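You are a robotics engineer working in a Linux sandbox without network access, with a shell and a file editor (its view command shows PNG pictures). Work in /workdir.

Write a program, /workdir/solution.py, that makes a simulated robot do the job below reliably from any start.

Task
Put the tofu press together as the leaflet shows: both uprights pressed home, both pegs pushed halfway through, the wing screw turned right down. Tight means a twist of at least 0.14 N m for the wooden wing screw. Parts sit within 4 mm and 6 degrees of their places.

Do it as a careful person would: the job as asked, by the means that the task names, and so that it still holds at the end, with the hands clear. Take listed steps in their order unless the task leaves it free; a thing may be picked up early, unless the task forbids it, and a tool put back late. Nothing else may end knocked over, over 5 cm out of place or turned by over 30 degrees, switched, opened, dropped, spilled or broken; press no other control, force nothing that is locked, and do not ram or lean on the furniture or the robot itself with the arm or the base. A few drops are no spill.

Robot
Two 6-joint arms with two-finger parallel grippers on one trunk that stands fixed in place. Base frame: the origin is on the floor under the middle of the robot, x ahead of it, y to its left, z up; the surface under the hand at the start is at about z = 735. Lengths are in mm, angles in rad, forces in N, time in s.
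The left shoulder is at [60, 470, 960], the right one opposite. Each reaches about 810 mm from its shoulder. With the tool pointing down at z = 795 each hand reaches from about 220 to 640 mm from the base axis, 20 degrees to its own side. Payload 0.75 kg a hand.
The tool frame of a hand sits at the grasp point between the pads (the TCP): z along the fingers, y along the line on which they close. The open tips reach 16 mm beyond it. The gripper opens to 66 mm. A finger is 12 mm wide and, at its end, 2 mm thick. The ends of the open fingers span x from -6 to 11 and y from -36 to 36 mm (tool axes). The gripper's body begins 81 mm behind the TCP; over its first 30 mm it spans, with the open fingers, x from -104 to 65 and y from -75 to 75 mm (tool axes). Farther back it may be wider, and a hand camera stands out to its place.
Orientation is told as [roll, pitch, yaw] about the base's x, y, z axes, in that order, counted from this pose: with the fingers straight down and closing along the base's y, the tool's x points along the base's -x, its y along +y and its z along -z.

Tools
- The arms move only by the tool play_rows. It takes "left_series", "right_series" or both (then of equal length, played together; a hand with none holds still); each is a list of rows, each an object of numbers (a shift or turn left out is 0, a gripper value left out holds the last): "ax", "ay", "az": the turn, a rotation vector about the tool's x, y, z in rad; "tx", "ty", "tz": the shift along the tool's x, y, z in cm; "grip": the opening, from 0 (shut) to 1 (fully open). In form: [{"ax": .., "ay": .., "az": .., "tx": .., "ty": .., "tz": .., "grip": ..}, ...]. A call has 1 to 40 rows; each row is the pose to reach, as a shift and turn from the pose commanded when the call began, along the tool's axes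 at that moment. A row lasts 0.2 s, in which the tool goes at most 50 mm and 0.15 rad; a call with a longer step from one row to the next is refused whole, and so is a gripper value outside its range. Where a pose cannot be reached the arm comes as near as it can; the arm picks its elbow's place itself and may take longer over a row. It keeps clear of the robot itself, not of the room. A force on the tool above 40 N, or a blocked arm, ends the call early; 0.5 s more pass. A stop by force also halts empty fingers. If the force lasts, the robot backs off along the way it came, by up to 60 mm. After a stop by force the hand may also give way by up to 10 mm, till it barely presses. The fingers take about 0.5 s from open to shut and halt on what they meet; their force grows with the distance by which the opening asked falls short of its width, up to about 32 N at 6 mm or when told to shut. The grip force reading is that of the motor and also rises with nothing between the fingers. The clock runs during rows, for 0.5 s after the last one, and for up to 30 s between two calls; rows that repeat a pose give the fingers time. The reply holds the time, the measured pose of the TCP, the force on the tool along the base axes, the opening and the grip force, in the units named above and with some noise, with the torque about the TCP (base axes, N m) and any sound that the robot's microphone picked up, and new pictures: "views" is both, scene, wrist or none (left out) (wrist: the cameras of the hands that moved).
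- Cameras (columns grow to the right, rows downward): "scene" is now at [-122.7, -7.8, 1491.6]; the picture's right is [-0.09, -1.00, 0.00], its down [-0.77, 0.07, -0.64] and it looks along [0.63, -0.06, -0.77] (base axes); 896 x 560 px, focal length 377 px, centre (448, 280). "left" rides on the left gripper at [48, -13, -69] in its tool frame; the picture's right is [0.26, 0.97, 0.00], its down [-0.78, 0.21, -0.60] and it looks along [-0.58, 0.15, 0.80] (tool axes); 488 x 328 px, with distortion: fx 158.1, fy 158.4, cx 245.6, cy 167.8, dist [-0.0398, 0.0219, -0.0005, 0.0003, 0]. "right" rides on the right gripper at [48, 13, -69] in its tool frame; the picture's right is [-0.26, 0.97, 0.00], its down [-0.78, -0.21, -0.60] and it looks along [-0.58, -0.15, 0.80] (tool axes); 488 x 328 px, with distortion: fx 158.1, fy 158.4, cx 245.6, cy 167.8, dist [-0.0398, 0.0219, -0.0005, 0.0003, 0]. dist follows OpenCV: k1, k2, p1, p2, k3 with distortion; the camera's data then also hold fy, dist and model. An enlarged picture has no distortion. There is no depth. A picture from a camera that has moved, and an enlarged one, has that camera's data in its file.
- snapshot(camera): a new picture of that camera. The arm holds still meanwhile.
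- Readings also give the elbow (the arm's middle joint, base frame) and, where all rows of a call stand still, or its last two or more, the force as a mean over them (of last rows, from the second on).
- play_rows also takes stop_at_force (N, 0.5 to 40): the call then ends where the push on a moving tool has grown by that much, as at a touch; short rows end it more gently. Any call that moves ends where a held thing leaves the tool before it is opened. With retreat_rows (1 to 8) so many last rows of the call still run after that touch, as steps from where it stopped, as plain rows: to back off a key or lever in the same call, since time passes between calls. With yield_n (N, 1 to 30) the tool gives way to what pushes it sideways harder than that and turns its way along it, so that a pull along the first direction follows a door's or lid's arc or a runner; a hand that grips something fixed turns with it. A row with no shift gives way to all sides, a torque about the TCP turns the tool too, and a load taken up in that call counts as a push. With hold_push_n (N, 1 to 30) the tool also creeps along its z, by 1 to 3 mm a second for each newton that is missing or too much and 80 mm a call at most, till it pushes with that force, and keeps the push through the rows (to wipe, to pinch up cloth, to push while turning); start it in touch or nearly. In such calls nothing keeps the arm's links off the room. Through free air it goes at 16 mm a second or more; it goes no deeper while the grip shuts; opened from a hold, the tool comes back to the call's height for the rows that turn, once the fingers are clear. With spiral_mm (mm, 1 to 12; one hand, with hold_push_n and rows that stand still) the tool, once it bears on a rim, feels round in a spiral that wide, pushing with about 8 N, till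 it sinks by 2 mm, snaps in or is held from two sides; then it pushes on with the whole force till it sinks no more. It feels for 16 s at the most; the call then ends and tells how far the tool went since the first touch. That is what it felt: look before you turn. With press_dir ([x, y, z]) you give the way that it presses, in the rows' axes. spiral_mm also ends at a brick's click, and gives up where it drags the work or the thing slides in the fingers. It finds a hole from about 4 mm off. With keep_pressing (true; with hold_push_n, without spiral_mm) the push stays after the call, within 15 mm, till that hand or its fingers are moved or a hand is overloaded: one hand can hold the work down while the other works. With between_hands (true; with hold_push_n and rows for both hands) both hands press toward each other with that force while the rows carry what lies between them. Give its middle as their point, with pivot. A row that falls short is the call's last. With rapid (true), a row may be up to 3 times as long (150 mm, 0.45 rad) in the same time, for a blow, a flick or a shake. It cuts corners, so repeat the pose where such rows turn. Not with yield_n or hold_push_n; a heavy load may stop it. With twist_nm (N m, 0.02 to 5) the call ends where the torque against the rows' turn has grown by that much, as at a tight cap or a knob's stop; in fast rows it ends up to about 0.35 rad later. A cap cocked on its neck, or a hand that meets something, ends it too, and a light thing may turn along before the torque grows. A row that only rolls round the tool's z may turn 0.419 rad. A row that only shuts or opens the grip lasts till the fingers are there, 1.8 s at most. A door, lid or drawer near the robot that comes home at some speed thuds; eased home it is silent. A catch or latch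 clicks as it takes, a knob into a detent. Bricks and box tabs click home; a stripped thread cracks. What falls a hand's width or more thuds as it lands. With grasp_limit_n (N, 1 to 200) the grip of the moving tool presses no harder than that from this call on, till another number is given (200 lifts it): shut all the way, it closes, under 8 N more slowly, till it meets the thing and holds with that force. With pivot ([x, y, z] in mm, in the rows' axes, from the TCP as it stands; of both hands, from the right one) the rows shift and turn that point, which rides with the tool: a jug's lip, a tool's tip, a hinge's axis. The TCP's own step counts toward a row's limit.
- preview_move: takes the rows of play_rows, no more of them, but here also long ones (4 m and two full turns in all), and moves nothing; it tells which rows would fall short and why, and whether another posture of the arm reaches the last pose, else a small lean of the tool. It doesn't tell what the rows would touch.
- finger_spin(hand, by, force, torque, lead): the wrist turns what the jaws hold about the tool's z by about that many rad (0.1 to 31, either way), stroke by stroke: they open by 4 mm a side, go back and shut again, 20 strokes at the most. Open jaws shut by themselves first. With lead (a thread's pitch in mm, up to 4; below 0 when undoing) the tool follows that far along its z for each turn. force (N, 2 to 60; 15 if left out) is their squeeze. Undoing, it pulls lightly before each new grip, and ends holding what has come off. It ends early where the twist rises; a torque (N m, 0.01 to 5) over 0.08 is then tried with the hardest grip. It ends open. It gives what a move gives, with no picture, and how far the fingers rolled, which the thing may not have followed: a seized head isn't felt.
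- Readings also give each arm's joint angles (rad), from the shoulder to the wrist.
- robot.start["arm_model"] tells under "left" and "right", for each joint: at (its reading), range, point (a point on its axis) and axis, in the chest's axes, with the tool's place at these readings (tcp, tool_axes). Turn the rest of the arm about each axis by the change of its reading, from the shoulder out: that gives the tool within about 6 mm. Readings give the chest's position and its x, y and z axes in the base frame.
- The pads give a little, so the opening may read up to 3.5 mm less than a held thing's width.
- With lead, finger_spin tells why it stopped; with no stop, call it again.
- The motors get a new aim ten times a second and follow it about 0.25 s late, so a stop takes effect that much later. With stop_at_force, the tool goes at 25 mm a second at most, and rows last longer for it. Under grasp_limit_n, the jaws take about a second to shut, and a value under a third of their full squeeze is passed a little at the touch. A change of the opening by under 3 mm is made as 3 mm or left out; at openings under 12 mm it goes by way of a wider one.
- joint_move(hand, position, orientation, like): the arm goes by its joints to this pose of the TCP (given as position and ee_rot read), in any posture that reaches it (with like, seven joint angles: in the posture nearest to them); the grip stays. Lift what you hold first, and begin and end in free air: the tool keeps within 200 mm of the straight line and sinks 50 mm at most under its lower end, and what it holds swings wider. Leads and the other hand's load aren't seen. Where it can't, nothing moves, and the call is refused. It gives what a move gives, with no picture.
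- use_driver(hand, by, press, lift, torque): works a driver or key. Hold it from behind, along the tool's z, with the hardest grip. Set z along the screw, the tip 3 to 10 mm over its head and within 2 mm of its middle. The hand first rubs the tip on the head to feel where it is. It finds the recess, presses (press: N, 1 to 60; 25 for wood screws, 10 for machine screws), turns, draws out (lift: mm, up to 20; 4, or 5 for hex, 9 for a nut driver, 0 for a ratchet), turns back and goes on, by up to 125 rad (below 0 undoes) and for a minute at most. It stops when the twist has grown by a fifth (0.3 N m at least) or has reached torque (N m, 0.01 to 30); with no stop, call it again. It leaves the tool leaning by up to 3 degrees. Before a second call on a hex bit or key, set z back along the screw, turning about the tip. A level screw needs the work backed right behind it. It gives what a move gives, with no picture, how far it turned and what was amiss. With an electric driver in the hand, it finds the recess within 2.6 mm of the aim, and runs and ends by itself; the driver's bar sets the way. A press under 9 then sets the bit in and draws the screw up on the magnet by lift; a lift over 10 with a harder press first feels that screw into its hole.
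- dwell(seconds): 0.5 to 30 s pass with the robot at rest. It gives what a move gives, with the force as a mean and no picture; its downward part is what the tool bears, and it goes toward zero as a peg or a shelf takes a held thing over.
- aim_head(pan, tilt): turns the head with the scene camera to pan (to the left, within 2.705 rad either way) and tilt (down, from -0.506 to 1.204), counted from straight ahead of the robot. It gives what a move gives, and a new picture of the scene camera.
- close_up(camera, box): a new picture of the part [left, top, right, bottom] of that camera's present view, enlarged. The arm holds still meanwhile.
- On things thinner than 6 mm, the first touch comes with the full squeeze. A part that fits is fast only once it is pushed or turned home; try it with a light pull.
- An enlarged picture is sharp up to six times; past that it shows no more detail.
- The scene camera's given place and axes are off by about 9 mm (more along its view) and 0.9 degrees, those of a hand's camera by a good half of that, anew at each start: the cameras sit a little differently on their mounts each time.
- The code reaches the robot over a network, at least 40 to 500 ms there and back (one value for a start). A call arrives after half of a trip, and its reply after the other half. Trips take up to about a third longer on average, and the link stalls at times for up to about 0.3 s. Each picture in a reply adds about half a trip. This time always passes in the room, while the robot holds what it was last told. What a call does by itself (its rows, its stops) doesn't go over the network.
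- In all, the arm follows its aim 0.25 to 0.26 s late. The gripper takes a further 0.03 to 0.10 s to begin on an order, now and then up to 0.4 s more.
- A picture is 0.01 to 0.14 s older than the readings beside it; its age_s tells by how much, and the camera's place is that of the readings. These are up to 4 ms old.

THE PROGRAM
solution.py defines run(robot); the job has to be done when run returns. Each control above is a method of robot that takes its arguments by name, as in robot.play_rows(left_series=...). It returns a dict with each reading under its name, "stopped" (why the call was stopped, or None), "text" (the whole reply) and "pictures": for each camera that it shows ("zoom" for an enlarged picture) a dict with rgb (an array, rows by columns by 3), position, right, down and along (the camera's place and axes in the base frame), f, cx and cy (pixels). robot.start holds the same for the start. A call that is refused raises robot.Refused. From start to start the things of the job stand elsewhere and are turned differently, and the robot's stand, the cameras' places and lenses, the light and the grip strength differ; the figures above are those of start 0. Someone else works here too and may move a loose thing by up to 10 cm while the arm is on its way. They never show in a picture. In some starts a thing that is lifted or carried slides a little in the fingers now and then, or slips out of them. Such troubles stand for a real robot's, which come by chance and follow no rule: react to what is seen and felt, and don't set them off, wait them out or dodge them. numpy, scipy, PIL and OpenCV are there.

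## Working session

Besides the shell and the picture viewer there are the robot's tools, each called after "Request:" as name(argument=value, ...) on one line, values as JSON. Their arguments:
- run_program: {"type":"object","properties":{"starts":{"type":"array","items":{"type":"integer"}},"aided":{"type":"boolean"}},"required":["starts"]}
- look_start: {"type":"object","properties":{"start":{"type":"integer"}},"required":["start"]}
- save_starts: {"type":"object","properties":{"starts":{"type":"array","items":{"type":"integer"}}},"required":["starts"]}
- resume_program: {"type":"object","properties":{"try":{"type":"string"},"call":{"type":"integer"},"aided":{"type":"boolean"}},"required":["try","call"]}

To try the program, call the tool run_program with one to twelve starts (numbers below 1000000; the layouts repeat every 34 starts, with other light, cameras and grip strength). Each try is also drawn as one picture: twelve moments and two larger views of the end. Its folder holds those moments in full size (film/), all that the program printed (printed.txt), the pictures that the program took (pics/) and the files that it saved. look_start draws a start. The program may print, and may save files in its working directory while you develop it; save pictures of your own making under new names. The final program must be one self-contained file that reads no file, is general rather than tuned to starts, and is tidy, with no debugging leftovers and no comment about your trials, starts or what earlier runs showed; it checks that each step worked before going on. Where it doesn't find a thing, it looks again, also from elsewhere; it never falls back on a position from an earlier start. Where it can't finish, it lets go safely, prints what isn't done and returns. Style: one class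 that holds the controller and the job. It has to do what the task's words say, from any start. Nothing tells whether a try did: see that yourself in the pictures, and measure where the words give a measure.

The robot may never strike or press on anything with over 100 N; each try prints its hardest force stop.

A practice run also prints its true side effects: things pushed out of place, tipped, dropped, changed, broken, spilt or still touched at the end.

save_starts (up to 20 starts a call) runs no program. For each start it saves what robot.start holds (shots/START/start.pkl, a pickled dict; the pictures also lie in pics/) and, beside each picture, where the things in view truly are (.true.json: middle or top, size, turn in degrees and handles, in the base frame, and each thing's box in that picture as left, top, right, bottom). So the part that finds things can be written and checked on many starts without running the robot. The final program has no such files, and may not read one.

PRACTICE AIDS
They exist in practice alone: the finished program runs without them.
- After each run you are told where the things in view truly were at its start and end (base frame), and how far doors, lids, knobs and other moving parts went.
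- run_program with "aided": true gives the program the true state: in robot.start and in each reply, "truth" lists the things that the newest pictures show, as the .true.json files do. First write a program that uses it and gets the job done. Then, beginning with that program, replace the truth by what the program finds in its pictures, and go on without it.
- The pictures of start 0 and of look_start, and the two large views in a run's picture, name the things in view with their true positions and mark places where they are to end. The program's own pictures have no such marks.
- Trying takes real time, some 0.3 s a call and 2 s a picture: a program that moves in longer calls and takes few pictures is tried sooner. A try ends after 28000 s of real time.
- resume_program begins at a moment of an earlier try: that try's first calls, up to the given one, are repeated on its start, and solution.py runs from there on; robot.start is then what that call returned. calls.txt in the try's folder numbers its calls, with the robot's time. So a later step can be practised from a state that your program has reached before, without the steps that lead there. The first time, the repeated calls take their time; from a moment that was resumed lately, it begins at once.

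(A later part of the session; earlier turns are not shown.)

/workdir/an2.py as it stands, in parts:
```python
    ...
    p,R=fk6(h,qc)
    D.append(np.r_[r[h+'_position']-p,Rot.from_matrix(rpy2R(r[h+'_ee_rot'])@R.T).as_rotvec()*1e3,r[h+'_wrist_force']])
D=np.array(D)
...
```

```bash
cd /workdir; cat > src/a_math.py <<'E'
"""Puts the tofu press together with two arms, guided by the head and hand cameras.

Lengths are in mm and angles in rad. A pose is a 4 x 4 matrix in the base frame.
"""
from types import SimpleNamespace as Record

import cv2
import numpy as np
from scipy.spatial.transform import Rotation

X, Y, Z = np.eye(3)
DEG = np.pi / 180


def unit(v):
    v = np.asarray(v, float)
    return v / np.maximum(np.linalg.norm(v, axis=-1, keepdims=True), 1e-12)


def turn(vector):
    return Rotation.from_rotvec(vector).as_matrix()


def turn_of(matrix):
    return Rotation.from_matrix(matrix).as_rotvec()


def pose(place=(0, 0, 0), axes=None):
    out = np.eye(4)
    out[:3, 3] = place
    if axes is not None:
        out[:3, :3] = axes
    return out


def inverse(a):
    return pose(-a[:3, :3].T @ a[:3, 3], a[:3, :3].T)


def carry(a, points):
    return np.asarray(points, float) @ a[:3, :3].T + a[:3, 3]


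def nudge(a, step):
    """The pose shifted by step[:3] and turned about its own origin by step[3:], in outer axes."""
    return pose(a[:3, 3] + step[:3], turn(step[3:]) @ a[:3, :3])


def shifted(a, shift):
    return pose(a[:3, 3] + shift, a[:3, :3])


def gap(a, b):
    """The step that nudge takes from pose a to pose b."""
    return np.r_[b[:3, 3] - a[:3, 3], turn_of(b[:3, :3] @ a[:3, :3].T)]


def length(v):
    return float(np.linalg.norm(v))


def spread(shift, angle):
    """The information matrix of a pose that is known to so many mm and degrees."""
    return np.diag(1 / np.r_[np.ones(3) * shift, np.ones(3) * angle * DEG] ** 2)


def cross_matrix(v):
    return np.array([[0, -v[2], v[1]], [v[2], 0, -v[0]], [-v[1], v[0], 0]])

E
cat > src/b_shape.py <<'E'

# ---------------------------------------------------------------- shapes
# A shape is a list of edge samples, which are matched to pictures, and of solids, which hide
# things and must not be hit. An edge sample is: point on the axis of the rounding, tangent, the
# normals of the two faces, rounding radius, weight, and side (non-zero on a round flank).

def new_shape():
    return Record(edges=[], solids=[])


def add_edge(shape, a, b, first, second, radius=0.0, weight=1.0, step=4.0):
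    a, b, first, second = (np.asarray(v, float) for v in (a, b, first, second))
    span = length(b - a)
    trim = min(radius + 0.8, 0.35 * span)
    inset = radius * (first + second) / (1 + first @ second)
    for s in np.linspace(trim, span - trim, max(2, int(span / step) + 1)):
        shape.edges.append(np.r_[a + (b - a) * s / span - inset, unit(b - a), first, second,
                                 radius, weight, 0])


def add_solid(shape, low, high, axes=np.eye(3), round_=False):
    low, high = np.asarray(low, float), np.asarray(high, float)
    shape.solids.append((pose(axes @ (low + high) / 2, axes), (high - low) / 2, round_))


def add_prism(shape, outline, low, high, radius, axes=np.eye(3), ends=(1, 1), weight=1.0):
    """Edges of an anticlockwise outline in x and y, drawn out along z; ends weights the two faces."""
    outline = np.asarray(outline, float)
    count = len(outline)
    ways = unit(np.roll(outline, -1, 0) - outline)
    normals = np.c_[ways[:, 1], -ways[:, 0], np.zeros(count)] @ axes.T
    for i in range(count):
        here, there = outline[i], outline[(i + 1) % count]
        for level, sign, share in ((low, -1, ends[0]), (high, 1, ends[1])):
            if share:
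                add_edge(shape, axes @ np.r_[here, level], axes @ np.r_[there, level], normals[i],
                         sign * axes[:, 2], radius, weight * share)
        if ways[i - 1, 0] * ways[i, 1] - ways[i - 1, 1] * ways[i, 0] > 0.9:
            add_edge(shape, axes @ np.r_[here, low], axes @ np.r_[here, high], normals[i - 1],
                     normals[i], radius, weight)


def oblong(low, high):
    return [(low[0], low[1]), (high[0], low[1]), (high[0], high[1]), (low[0], high[1])]


def add_box(shape, low, high, radius, ends=(1, 1), solid=True, weight=1.0):
    add_prism(shape, oblong(low, high), low[2], high[2], radius, ends=ends, weight=weight)
    if solid:
        add_solid(shape, low, high)


def add_slot(shape, centre, half, up=1, weight=1.0):
    """The rim of an oblong hole in a level face."""
    corners = [np.r_[c, 0] + centre for c in oblong(-np.array(half), half)]
    for i, inward in enumerate((Y, -X, -Y, X)):
        add_edge(shape, corners[i], corners[(i + 1) % 4], up * Z, inward, 0, weight, 3.0)


def add_circle(shape, centre, normal, radius, rounding=0.0, hole=False, weight=1.0):
    normal = np.asarray(normal, float)
    across = unit(np.cross(normal, X if abs(normal[0]) < 0.9 else Y))
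    for angle in np.linspace(0, 2 * np.pi, max(10, int(radius * 1.8)), endpoint=False):
        out = turn(angle * normal) @ across
        point = np.asarray(centre) + (radius - rounding) * out - rounding * normal
        shape.edges.append(np.r_[point, np.cross(normal, out), normal, -out if hole else out,
                                 rounding, weight, 0])


def add_rod(shape, radius, low, high, rounding=0.0, ends=(1, 1), centre=(0, 0), weight=1.0):
    """A round piece along z."""
    trim = min(rounding + 0.8, 0.4 * (high - low))
    for level in np.linspace(low + trim, high - trim, max(2, int((high - low) / 3))):
        for side in (-1, 1):
            shape.edges.append(np.r_[centre, level, Z, X, Y, radius, weight, side])
    for level, sign, share in ((low, -1, ends[0]), (high, 1, ends[1])):
        if share:
            add_circle(shape, np.r_[centre, level], sign * Z, radius, rounding, weight=weight * share)
    add_solid(shape, np.r_[np.array(centre) - radius, low], np.r_[np.array(centre) + radius, high],
              round_=True)


def finished(shape):
    shape.edges = np.array(shape.edges).reshape(-1, 15)
    return shape

E
cat > src/d_vision.py <<'E'

# ---------------------------------------------------------------- fitting shapes to pictures
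# Cameras and things are frames: a pose relative to a parent frame, with a prior belief.

def frame(local, parent=None, shape=None, name=""):
    return Record(local=np.array(local, float), parent=parent, shape=shape, name=name)


def world(node):
    return node.local if node.parent is None else world(node.parent) @ node.local


def lineage(node):
    return [] if node is None else [node] + lineage(node.parent)


def camera_pose(picture):
    axes = np.array([picture["right"], picture["down"], picture["along"]], float).T
    return pose(picture["position"], Rotation.from_matrix(axes).as_matrix())


def new_view(picture, eye):
    """A picture as lightness and two colour contrasts, with the frame of its camera."""
    rgb = np.asarray(picture["rgb"])[..., :3]
    logs = np.log(cv2.GaussianBlur(rgb.astype(np.float32), (0, 0), 0.8) + 25)
    mix = np.array([[1 / 3, 1 / 3, 1 / 3], [1.7, -1.7, 0], [0.6, 0.6, -1.2]], np.float32)
    return Record(rgb=rgb, image=cv2.transform(logs, mix), eye=eye, f=float(picture["f"]),
                  centre=np.array([picture["cx"], picture["cy"]], float) - 0.5,
                  size=np.array(rgb.shape[1::-1]), slopes={})


def project(view, points, eye=None):
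    local = carry(inverse(world(view.eye) if eye is None else eye), points)
    depth = np.maximum(local[..., 2], 1.0)
    return view.centre + view.f * local[..., :2] / depth[..., None], local[..., 2]


def ray_to_level(view, pixels, level):
    eye = world(view.eye)
    pixels = np.asarray(pixels, float)
    rays = np.concatenate([(pixels - view.centre) / view.f, np.ones(pixels.shape[:-1] + (1,))], -1)
    rays = rays @ eye[:3, :3].T
    return eye[:3, 3] + rays * ((level - eye[2, 3]) / rays[..., 2:])


def solids_of(nodes):
    """All solids of these frames as arrays in the base frame."""
    rows = [(world(n) @ place, half, round_, id(n)) for n in nodes
            for place, half, round_ in n.shape.solids]
    places = np.array([r[0] for r in rows]).reshape(-1, 4, 4)
    return Record(axes=places[:, :3, :3], centre=places[:, :3, 3],
                  half=np.array([r[1] for r in rows]).reshape(-1, 3),
                  round=np.array([r[2] for r in rows], bool), owner=np.array([r[3] for r in rows]))


def hidden(points, eye, solids, grow):
    """Which points are behind one of the solids, each grown by its margin."""
    out = np.zeros(len(points), bool)
    if not len(points) or not len(solids.half):
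        return out
    rays = eye - points
    spans = np.linalg.norm(rays, axis=1)
    rays = rays / spans[:, None]
    half = np.maximum(solids.half + np.reshape(grow, (-1, 1)), 0.01)
    offset = eye - solids.centre
    miss = (offset ** 2).sum(1) - (rays @ offset.T) ** 2
    i, k = np.nonzero(miss < (half ** 2).sum(1))
    start = np.einsum("nij,ni->nj", solids.axes[k], points[i] - solids.centre[k])
    way = np.einsum("nij,ni->nj", solids.axes[k], rays[i])
    way = np.where(np.abs(way) < 1e-9, 1e-9, way)
    one, two = (-half[k] - start) / way, (half[k] - start) / way
    enter, leave = np.minimum(one, two).max(1), np.maximum(one, two).min(1)
    a, b = (way[:, :2] ** 2).sum(1), (way[:, :2] * start[:, :2]).sum(1)
    root = b * b - a * ((start[:, :2] ** 2).sum(1) - half[k, 0] ** 2)
    chord = np.sqrt(np.maximum(root, 0))
    enter = np.where(solids.round[k], np.maximum(enter, (-b - chord) / a), enter)
    leave = np.where(solids.round[k], np.minimum(leave, (-b + chord) / a), leave)
    out[i[(leave > enter + 1e-6) & (leave > 1.0) & (enter < spans[i] - 5)]] = True
    return out


def outline_of(shape, eye):
    """The edge points that face a camera at eye (shape's axes): points, tangents, weights, outward."""
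    e = shape.edges
    axis, tangent, first, second = e[:, :3], e[:, 3:6], e[:, 6:9], e[:, 9:12]
    radius, weight, side = e[:, 12], e[:, 13], e[:, 14]
    ray = unit(eye - axis)
    facing = np.c_[(ray * first).sum(1), (ray * second).sum(1)]
    across = unit(np.cross(tangent, ray))
    middle = unit(first + second)
    across *= np.where(side != 0, side, np.sign((across * middle).sum(1)))[:, None]
    crease = (facing.min(1) > 0) & (side == 0)
    rounded = crease & (radius > 0)
    keep = ((facing.max(1) > 0.08) | (side != 0)) & (np.abs((ray * tangent).sum(1)) < 0.95)
    keep &= ~(rounded & (facing.min(1) < 0.15))
    points = axis + radius[:, None] * np.where(crease[:, None], middle, across)
    weight = weight * np.where(rounded, 0.15 / np.maximum(radius, 1.0) ** 2, 1.0)
    index = np.nonzero(keep)[0]
    return Record(points=points[keep], tangent=tangent[keep], weight=weight[keep],
                  outward=across[keep], rim=~crease[keep], index=index)


def visible_edges(view, node, solids, margin=1.0):
    place, eye = world(node), world(view.eye)[:3, 3]
    o = outline_of(node.shape, carry(inverse(place), eye))
    points = carry(place, o.points)
    pixels, depth = project(view, points)
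    keep = (depth > 15) & (pixels > 4).all(1) & (pixels < view.size - 5).all(1)
    keep[keep] = ~hidden(points[keep], eye, solids, np.where(solids.owner == id(node), -0.9, margin))
    along = unit(project(view, points[keep] + 0.5 * o.tangent[keep] @ place[:3, :3].T)[0] - pixels[keep])
    normal = np.c_[along[:, 1], -along[:, 0]]
    outward = project(view, points[keep] + 0.5 * o.outward[keep] @ place[:3, :3].T)[0] - pixels[keep]
    normal *= np.where((normal * outward).sum(1) < 0, -1, 1)[:, None]
    return Record(view=view, node=node, local=o.points[keep], pixels=pixels[keep], normal=normal,
                  weight=o.weight[keep], scale=view.f / depth[keep], rim=o.rim[keep],
                  index=o.index[keep])


def sample(image, pixels):
    pixels = np.asarray(pixels, np.float32)
    flat = pixels.reshape(-1, 2)
    count = len(flat)
    flat = np.vstack([flat, np.zeros((-count % 512, 2), np.float32)]).reshape(-1, 512, 2)
    if not count:
        return np.zeros(pixels.shape[:-1] + image.shape[2:], np.float32)
    out = cv2.remap(image, flat, None, cv2.INTER_LINEAR, borderMode=cv2.BORDER_REPLICATE)
    return out.reshape((-1,) + image.shape[2:])[:count].reshape(pixels.shape[:-1] + image.shape[2:])


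def find_edges(edges, reach):
    """Looks across each edge sample, reach mm either way, for the likeliest step in the picture."""
    window = np.clip(reach * edges.scale, 2.0, 40)
    steps = np.arange(-int(window.max()) - 2, int(window.max()) + 3)
    line = edges.pixels[:, None] + steps[None, :, None] * edges.normal[:, None]
    along = (edges.normal[:, ::-1] * [1, -1])[:, None] * np.clip(0.7 * edges.scale, 0.8, 2)[:, None, None]
    profile = sum(sample(edges.view.image, line + k * along) for k in (-1, 0, 1)) / 3
    slope = np.linalg.norm(profile[:, 2:] - profile[:, :-2], axis=2) / 2
    before, here, after = slope[:, :-2], slope[:, 1:-1], slope[:, 2:]
    steps = steps[2:-2]
    peak = (here >= before) & (here > after) & (here > 0.018) & (np.abs(steps) <= window[:, None])
    merit = peak * here / (here + 0.06) * np.exp(-(steps / window[:, None]) ** 2)
    best = merit.argmax(1)
    i = np.arange(len(best))
    before, here, after = before[i, best], here[i, best], after[i, best]
    fine = 0.5 * (before - after) / np.minimum(before - 2 * here + after, -1e-6)
    edges.offset = steps[best] + np.clip(fine, -0.5, 0.5)
    edges.strength = np.where(merit[i, best] > 0, here / (here + 0.04), 0.0)
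    edges.target = edges.pixels + edges.offset[:, None] * edges.normal


def edge_rows(edges, free):
    """How far each sample lies from its match, and how that changes with each free frame."""
    eye = world(edges.view.eye)
    points = carry(world(edges.node), edges.local)
    pixels, depth = project(edges.view, points)
    miss = ((edges.target - pixels) * edges.normal).sum(1)
    lean = ((pixels - edges.view.centre) * edges.normal).sum(1)
    slope = (np.c_[edges.view.f * edges.normal, -lean] / depth[:, None]) @ eye[:3, :3].T
    rows = np.zeros((len(miss), 6 * len(free)))
    for k, node in enumerate(free):
        sign = (any(n is node for n in lineage(edges.node))
                - any(n is node for n in lineage(edges.view.eye)))
        if sign:
            outer = np.eye(3) if node.parent is None else world(node.parent)[:3, :3]
            lever = np.cross(points - world(node)[:3, 3], slope)
            rows[:, 6 * k:6 * k + 6] = sign * np.c_[slope @ outer, lever @ outer]
    return miss, rows


def fit(views, things, blockers, beliefs, reaches=(4, 2.5, 1.5, 1.0)):
    """Moves the frames in beliefs, (frame, expected pose, information), till the edges of the
    things lie on those in the pictures. Tells the covariance and how well each thing matches."""
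    free = [b[0] for b in beliefs]
    groups, normal = [], np.eye(6 * len(free))
    for reach in reaches:
        solids = solids_of(blockers)
        groups = [visible_edges(v, t, solids, 1.0 + 0.3 * reach) for v in views for t in things
                  if v.eye.name in getattr(t, "seen_by", (v.eye.name,))]
        groups = [g for g in groups if len(g.pixels)]
        for g in groups:
            find_edges(g, reach)
        for tight in (0.5, 0.35, 0.25):
            normal, pull = np.zeros((6 * len(free),) * 2), np.zeros(6 * len(free))
            for k, (node, expected, information) in enumerate(beliefs):
                part = slice(6 * k, 6 * k + 6)
                normal[part, part] += information
                pull[part] += information @ gap(node.local, expected)
            for g in groups:
                miss, rows = edge_rows(g, free)
                width = np.maximum(tight * reach * g.scale, 0.5)
                noise = 0.5 ** 2 + (0.35 * g.scale) ** 2 + 0.3 * width ** 2
                weight = g.weight * g.strength / (1 + (miss / width) ** 2) ** 1.5 / noise * 0.5
                normal += rows.T @ (rows * weight[:, None])
                pull += rows.T @ (miss * weight)
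                g.miss = miss
            if free:
                step = np.linalg.solve(normal, pull)
                for k, node in enumerate(free):
                    node.local = nudge(node.local, step[6 * k:6 * k + 6])
    matched, seen = {}, {}
    for g in groups:
        good = (g.strength > 0) * np.exp(-(g.miss / np.maximum(0.9 * g.scale, 1.2)) ** 2)
        matched[id(g.node)] = matched.get(id(g.node), 0) + (good * g.weight).sum()
        seen[id(g.node)] = seen.get(id(g.node), 0) + g.weight.sum()
    return Record(covariance=np.linalg.inv(normal), groups=groups,
                  matched=lambda *nodes: sum(matched.get(id(n), 0) for n in nodes),
                  share=lambda *nodes: (sum(matched.get(id(n), 0) for n in nodes)
                                        / max(sum(seen.get(id(n), 0) for n in nodes), 8)))


def slope_maps(view, blur):
    """The strength of the picture's edges by direction, smeared over so many pixels."""
    if blur not in view.slopes:
        dx, dy = (cv2.Sobel(view.image, cv2.CV_32F, *d, scale=1 / 8) for d in ((1, 0), (0, 1)))
        xx, yy, xy = (dx * dx).sum(2), (dy * dy).sum(2), (dx * dy).sum(2)
        size = np.sqrt(xx + yy)
        heading = 0.5 * np.arctan2(2 * xy, xx - yy)
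        size = np.clip((size - 0.015) / 0.06, 0, 1)
        disc = cv2.getStructuringElement(cv2.MORPH_ELLIPSE, (2 * (blur // 2) + 1,) * 2)
        maps = []
        for k in range(8):
            layer = size * np.maximum(np.cos(2 * (heading - k * np.pi / 8)), 0) ** 3
            layer = cv2.dilate(cv2.blur(layer.astype(np.float32), (3, 3)), disc)
            maps.append(cv2.GaussianBlur(layer, (0, 0), 0.5 * blur))
        view.slopes[blur] = np.array(maps)
    return view.slopes[blur]


def edge_score(view, blur, pixels, normal):
    """The edge strength under samples at these pixels (any leading axes), none outside the picture."""
    maps = slope_maps(view, blur)
    layer = np.round(np.arctan2(normal[..., 1], normal[..., 0]) * 8 / np.pi).astype(int) % 8
    u, v = np.round(pixels[..., 0]).astype(int), np.round(pixels[..., 1]).astype(int)
    inside = (u >= 0) & (v >= 0) & (u < view.size[0]) & (v < view.size[1])
    return maps[layer, v.clip(0, view.size[1] - 1), u.clip(0, view.size[0] - 1)] * inside


def search(views, things, blockers, node, covariance, tries=1500):
    """Moves one frame to where the things' edges match best, within the given spread."""
    solids = solids_of(blockers)
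    groups = [visible_edges(v, t, solids, 2.0) for v in views for t in things
              if v.eye.name in getattr(t, "seen_by", (v.eye.name,))]
    stride = 1 + sum(len(g.pixels) for g in groups) // 450
    chance = np.random.default_rng(0)
    root = np.linalg.cholesky(covariance + 1e-10 * np.eye(6))
    start, origin = node.local.copy(), world(node)[:3, 3]
    outer = np.eye(3) if node.parent is None else world(node.parent)[:3, :3]
    pool = np.zeros((1, 6))
    for width, blur in ((1.0, 7), (0.4, 5), (0.2, 3), (0.1, 3)):
        draws = pool[chance.integers(len(pool), size=tries)] + width * chance.standard_normal((tries, 6))
        draws[:len(pool)] = pool
        steps = draws @ root.T
        turns, shifts = turn(steps[:, 3:] @ outer.T), steps[:, :3] @ outer.T
        score, total = np.zeros(tries), 1e-6
        for g in groups:
            sign = (any(n is node for n in lineage(g.node)) - any(n is node for n in lineage(g.view.eye)))
            if not sign or not len(g.pixels):
                continue
            points = carry(world(g.node), g.local[::stride]) - origin
            if sign > 0:
                points = points @ turns.transpose(0, 2, 1) + shifts[:, None]
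            else:
                points = (points - shifts[:, None]) @ turns
            pixels = project(g.view, points + origin)[0]
            score += edge_score(g.view, blur, pixels, g.normal[::stride]) @ g.weight[::stride]
            total += g.weight[::stride].sum()
        score = score / total - 0.004 * (draws ** 2).sum(1)
        pool = draws[np.argsort(-score)[:12]]
    node.local = nudge(start, root @ pool[0])

E
cat > dev.py <<'E'
import glob,pickle,json,sys,time
for f in sorted(glob.glob('/workdir/src/[a-e]_*.py')): exec(compile(open(f).read(),f,'exec'))
np.set_printoptions(precision=2,suppress=True,linewidth=170)
def draw(view,things,blockers=None,scale=1,res=None):
    im=cv2.resize(view.rgb[...,::-1].copy(),None,fx=scale,fy=scale,interpolation=cv2.INTER_CUBIC)
    S=solids_of(blockers if blockers is not None else things)
    for t in things:
        if view.eye.name not in getattr(t,'seen_by',(view.eye.name,)): continue
        g=visible_edges(view,t,S)
        if not len(g.pixels): continue
        find_edges(g,1.5)
        for p,o,s,sc,w in zip(g.pixels,g.offset,g.strength,g.scale,g.weight):
            c=(0,255,0) if s>0 and abs(o)<max(1,.5*sc) else (0,0,255) if s>0 else (255,0,255)
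            if w<.3: c=(255,255,0)
            cv2.circle(im,tuple(np.round(((p+.5)*scale-.5)*16).astype(int)),16,c,-1,cv2.LINE_AA,4)
    return im
def tile(ims,cols,out='/workdir/m.png'):
    w=max(i.shape[1] for i in ims);h=max(i.shape[0] for i in ims)
    M=np.zeros((h*((len(ims)+cols-1)//cols),w*cols,3),np.uint8)
    for k,i in enumerate(ims): M[(k//cols)*h:(k//cols)*h+i.shape[0],(k%cols)*w:(k%cols)*w+i.shape[1]]=i
    cv2.imwrite(out,M)
def ortho(view,O,U,V,ur,vr,s=5,grid=10):
    u=np.arange(ur[0],ur[1],1/s);v=np.arange(vr[0],vr[1],1/s)
    P=np.array(O)+u[None,:,None]*np.array(U)+v[:,None,None]*np.array(V)
    px=project(view,P)[0].astype(np.float32)
    im=cv2.remap(view.rgb[...,::-1].copy(),px,None,cv2.INTER_CUBIC);ov=im.copy()
    for a in range(int(np.ceil(ur[0]/grid))*grid,int(ur[1]),grid):
        x=int(round((a-ur[0])*s));cv2.line(ov,(x,0),(x,len(v)),(255,255,255));cv2.putText(im,str(a),(x-8,10),0,.33,(0,255,255))
    for a in range(int(np.ceil(vr[0]/grid))*grid,int(vr[1]),grid):
        y=int(round((a-vr[0])*s));cv2.line(ov,(0,y),(len(u),y),(255,255,255));cv2.putText(im,str(a),(0,y+3),0,.33,(0,255,255))
    return cv2.addWeighted(im,.75,ov,.25,0)
E
cat > g1.py <<'E'
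exec(open('/workdir/dev.py').read())
B,T,log=pickle.load(open('runs/007_start15/log.pkl','rb'))
pics=[r['pictures']['zoom'] for k,r in log if k=='zoom']
eye=frame(camera_pose(pics[0]),name='scene');V=[new_view(p,eye) for p in pics]
s=new_shape();add_box(s,(-85,-135,747),(85,135,771),2);add_box(s,(-220,-450,735),(120,450,747),1,solid=False);base=frame(pose(B),shape=finished(s))
e0=eye.local.copy()
t=time.time();search(V[:1],[base],[base],eye,np.linalg.inv(spread(6,.7)));print(time.time()-t)
t=time.time();r=fit(V,[base],[base],[(eye,e0,spread(10,1))],(8,4,2.5,1.5,1));print(time.time()-t,gap(e0,eye.local)*[1,1,1,57,57,57],r.share(base),np.sqrt(np.diag(r.covariance)))
tile([draw(v,[base]) for v in V[:2]]+[ortho(V[1],B+[0,0,771],-Y,-X,(-140,0),(-70,18),6.3),ortho(V[1],B+[0,0,771],-Y,-X,(0,140),(-18,70),6.3)],2)
E
python3 g1.py
```

```text
0.8529095649719238
0.0989527702331543 [-7.24 -9.04 -8.49 -0.79 -0.9   0.88] 0.7945133472043809 [0.31 0.39 0.31 0.   0.   0.  ]
```

View /workdir/m.png

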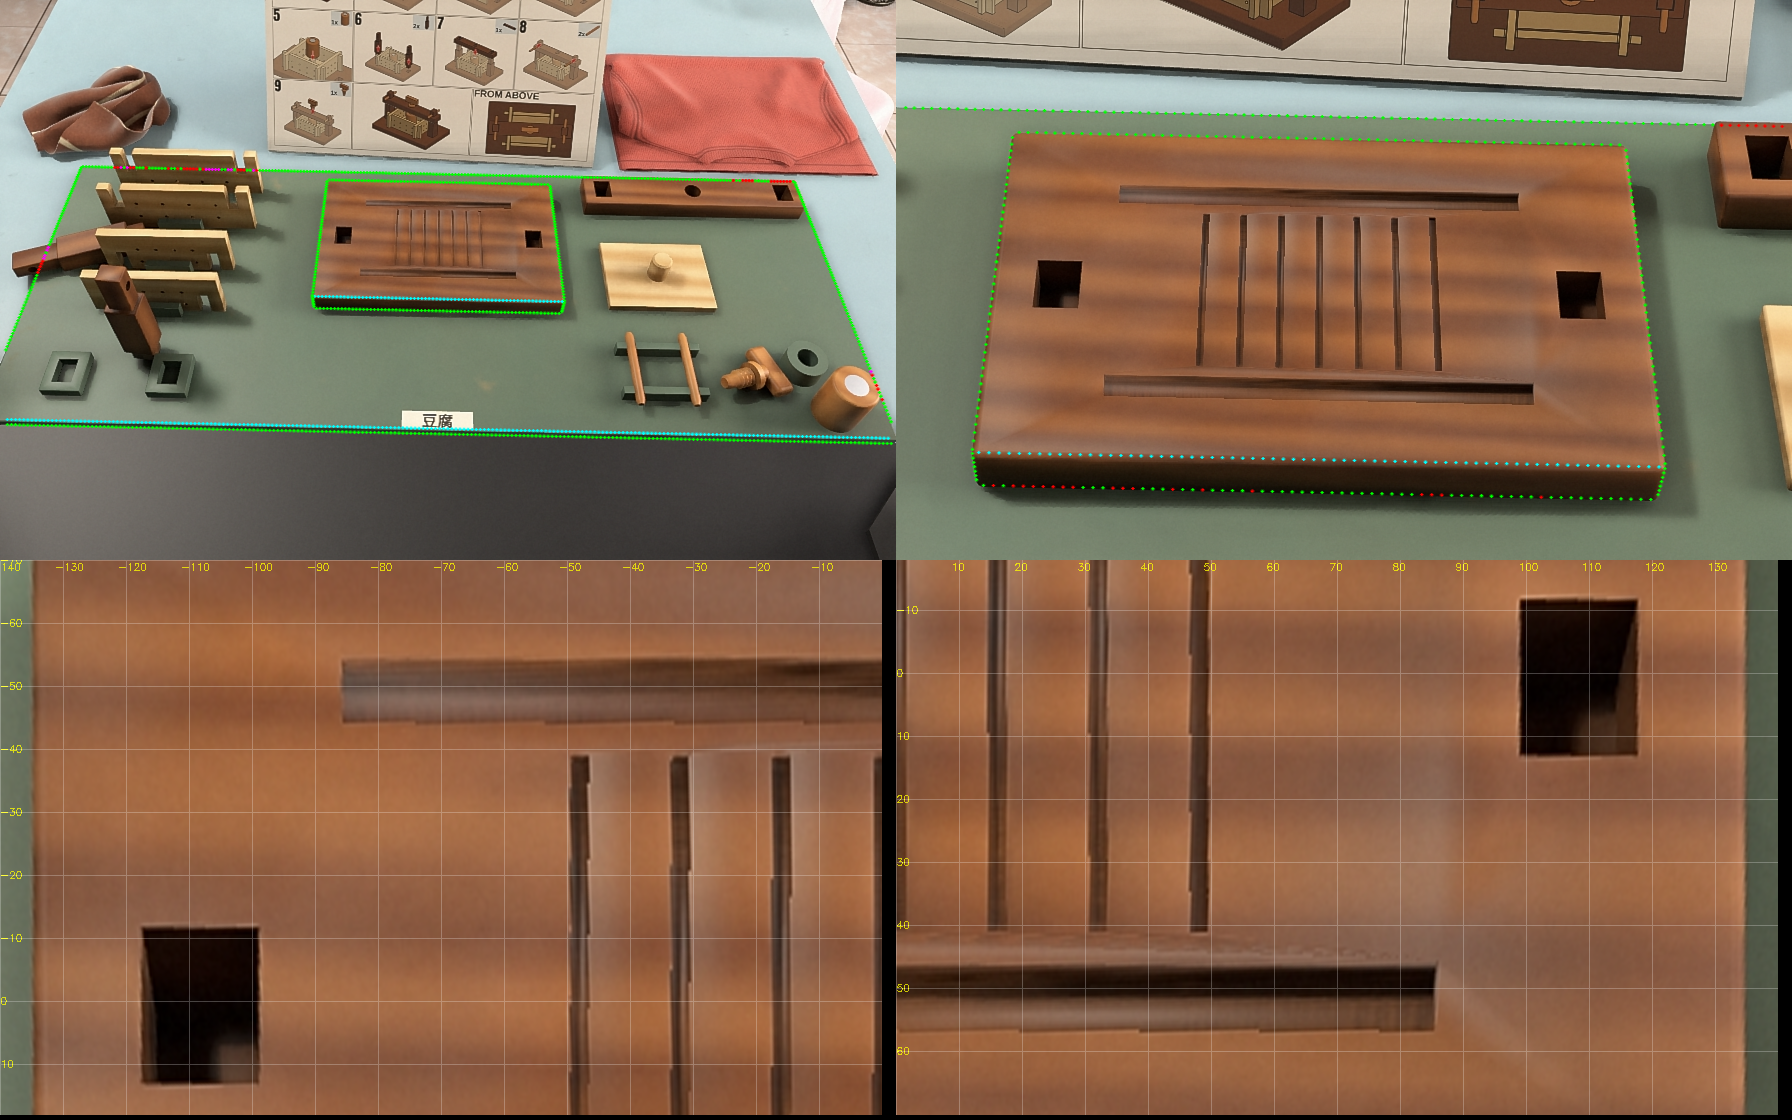

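```bash
cd /workdir; cat > g1.py <<'E'
exec(open('/workdir/dev.py').read())
def load(run):
    B,T,log=pickle.load(open(f'runs/{run}/log.pkl','rb'))
    pics=[r['pictures']['zoom'] for k,r in log if k=='zoom']
    eye=frame(camera_pose(pics[0]),name='scene');V=[new_view(p,eye) for p in pics]
    s=new_shape();add_box(s,(-85,-135,747),(85,135,771),3,ends=(.2,1));add_box(s,(-220,-450,735),(120,450,747),1,solid=False,ends=(0,.3))
    for k in(-1,1): add_slot(s,(50.3*k,0,771),(5.3,85.6));add_slot(s,(0,108*k,771),(12.3,9.3))
    base=frame(pose(B),shape=finished(s))
    e0=eye.local.copy()
    search(V[:1],[base],[base],eye,np.linalg.inv(spread(6,.7)))
    r=fit(V,[base],[base],[(eye,e0,spread(10,1))],(8,4,2.5,1.5,1));print(gap(e0,eye.local)*[1,1,1,57,57,57],r.share(base))
    return B,T,V,eye,base
if __name__=='__main__':
  B,T,V,eye,base=load('007_start3')
  o=lambda *a,**k:ortho(*a,**k)
  tile([o(V[2],B+[25,300,0],-Y,-Z,(-90,90),(-818,-742),4.9),o(V[2],B+[-90,300,0],-Y,-Z,(-90,90),(-818,-742),4.9),
   o(V[2],B+[30,300,813],-Y,-X,(-90,90),(-65,11),4.9),o(V[4],B+[78,-305,771],-Y,-X,(-135,15),(-30,30),5.9),
   o(V[3],B+[-170,330,759],-Y,-X,(-90,90),(-38,38),4.9),o(V[5],B+[-155,-227.5,761],-Y,-X,(-60,150),(-45,45),4.2)],2)
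E
python3 g1.py
```

```text
[ 4.5   4.65 -1.27 -0.56 -0.14  0.8 ] 0.7623005960139805
```

View /workdir/m.png

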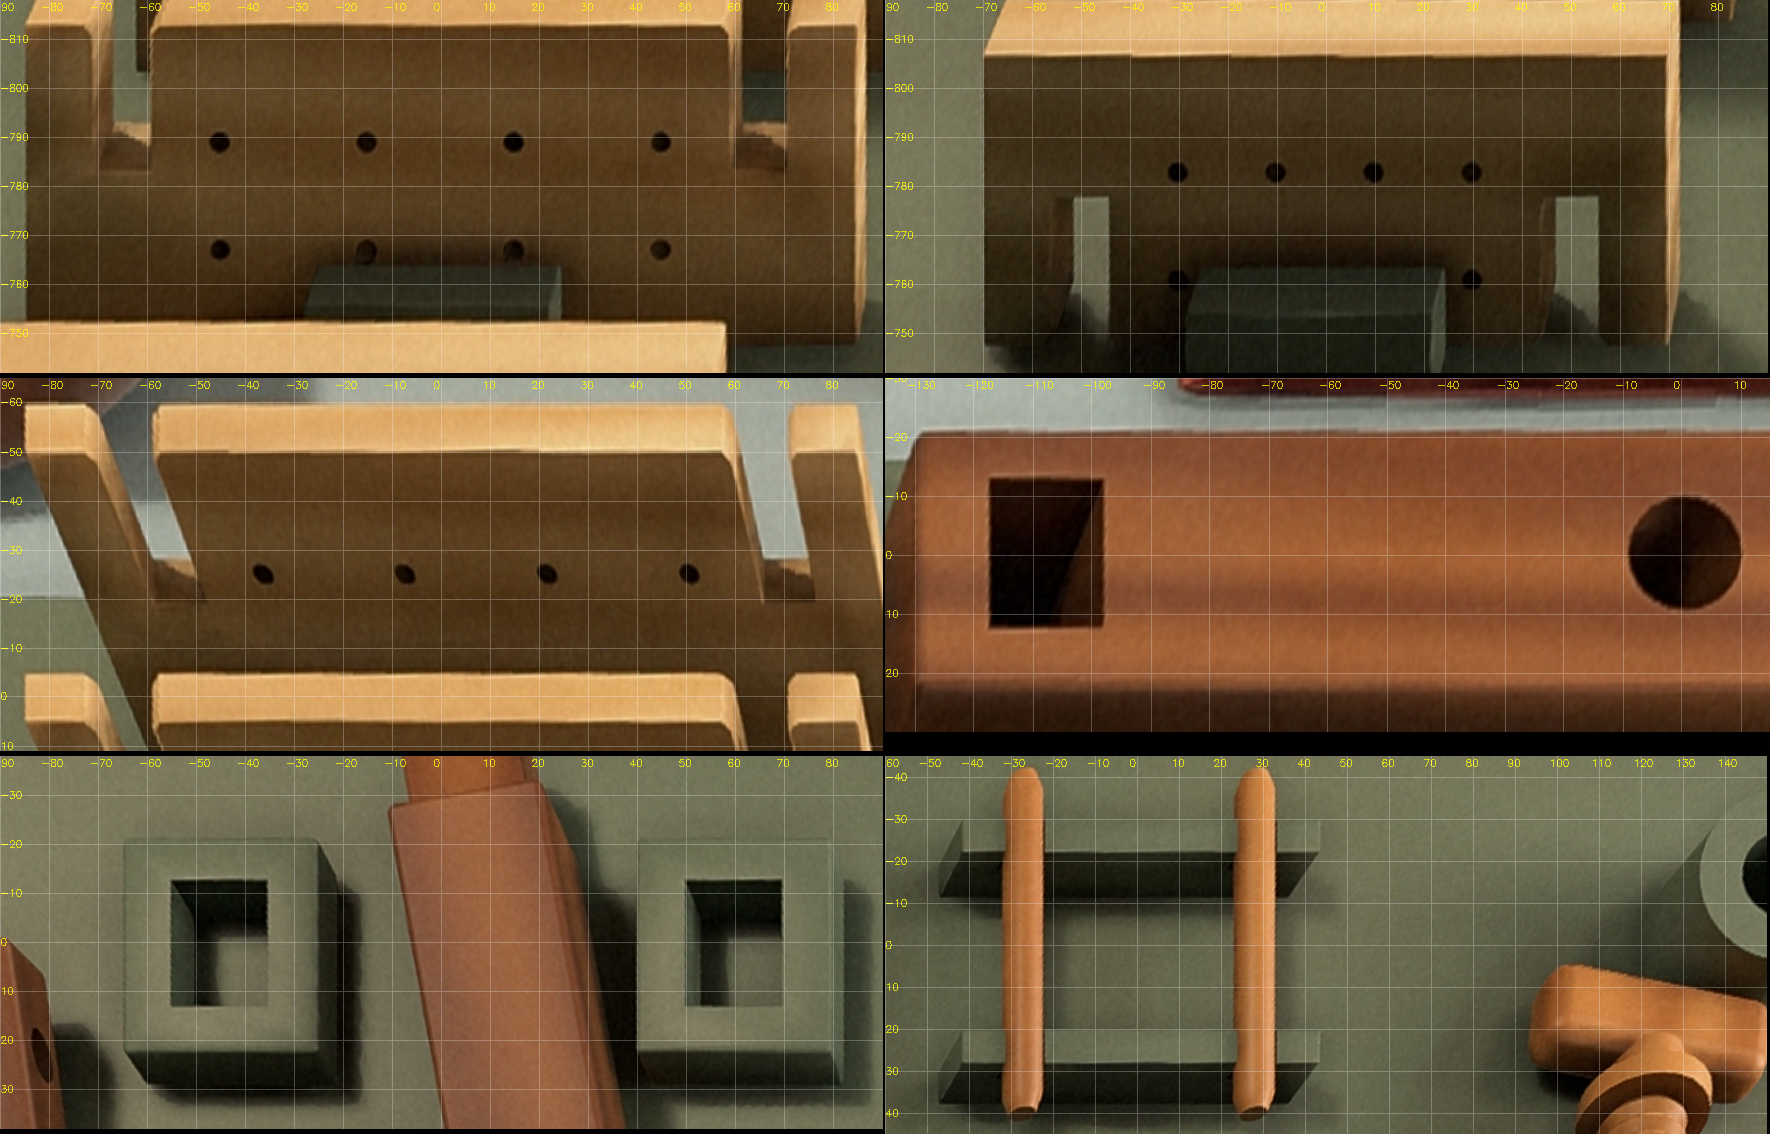

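```bash
cd /workdir; cat > g2.py <<'E'
from g1 import *
o=ortho
B,T,V,eye,base=load('007_start3')
def axes(yaw): return np.array([np.cos(yaw*DEG),np.sin(yaw*DEG),0]),np.array([-np.sin(yaw*DEG),np.cos(yaw*DEG),0])
ims=[]
E=world(eye)[:3,3]
def cyl(view,c,ax,ur,vr,s):
    c=np.array(c,float);v=unit(np.cross(ax,c-E));return ortho(view,c,ax,v,ur,vr,s,5 if s>7 else 10)
B15,T15,V15,eye15,_=load('007_start15')
B18,T18,V18,eye18,_=load('007_start18')
a,b=axes(174);ims.append(o(V18[3],[359,400,773],a,b,(-80,80),(-33,33),5.5))
a,b=axes(170);ims.append(o(V18[3],[274,309,760]-16*b*np.sign(b[1])*1,a,-Z,(-80,80),(-33,33),5.5))
a,b=axes(78+90);ax=a*np.cos(13*DEG);
print([t for t in T if 'screw' in t['name']])
ims.append(cv2.resize(V[6].rgb[...,::-1],(880,550)));ims.append(cv2.resize(V15[6].rgb[...,::-1],(880,550)))
tile(ims,2)
E
python3 g2.py
```

```text
[ 4.5   4.65 -1.27 -0.56 -0.14  0.8 ] 0.7623005960139805
[ 0.86 -7.9  -4.33 -0.83 -0.38  0.82] 0.7816656864753314
[ 1.06  3.65 -0.43 -0.27 -0.13  0.26] 0.7579741440394654
[{'name': 'wooden wing screw', 'centre': [344.0, -427.0, 762.0], 'size': [54.0, 28.0, 71.0], 'yaw': 78.0, 'tilt': 103, 'foot_top_z': [740.0, 784.0]}]
```

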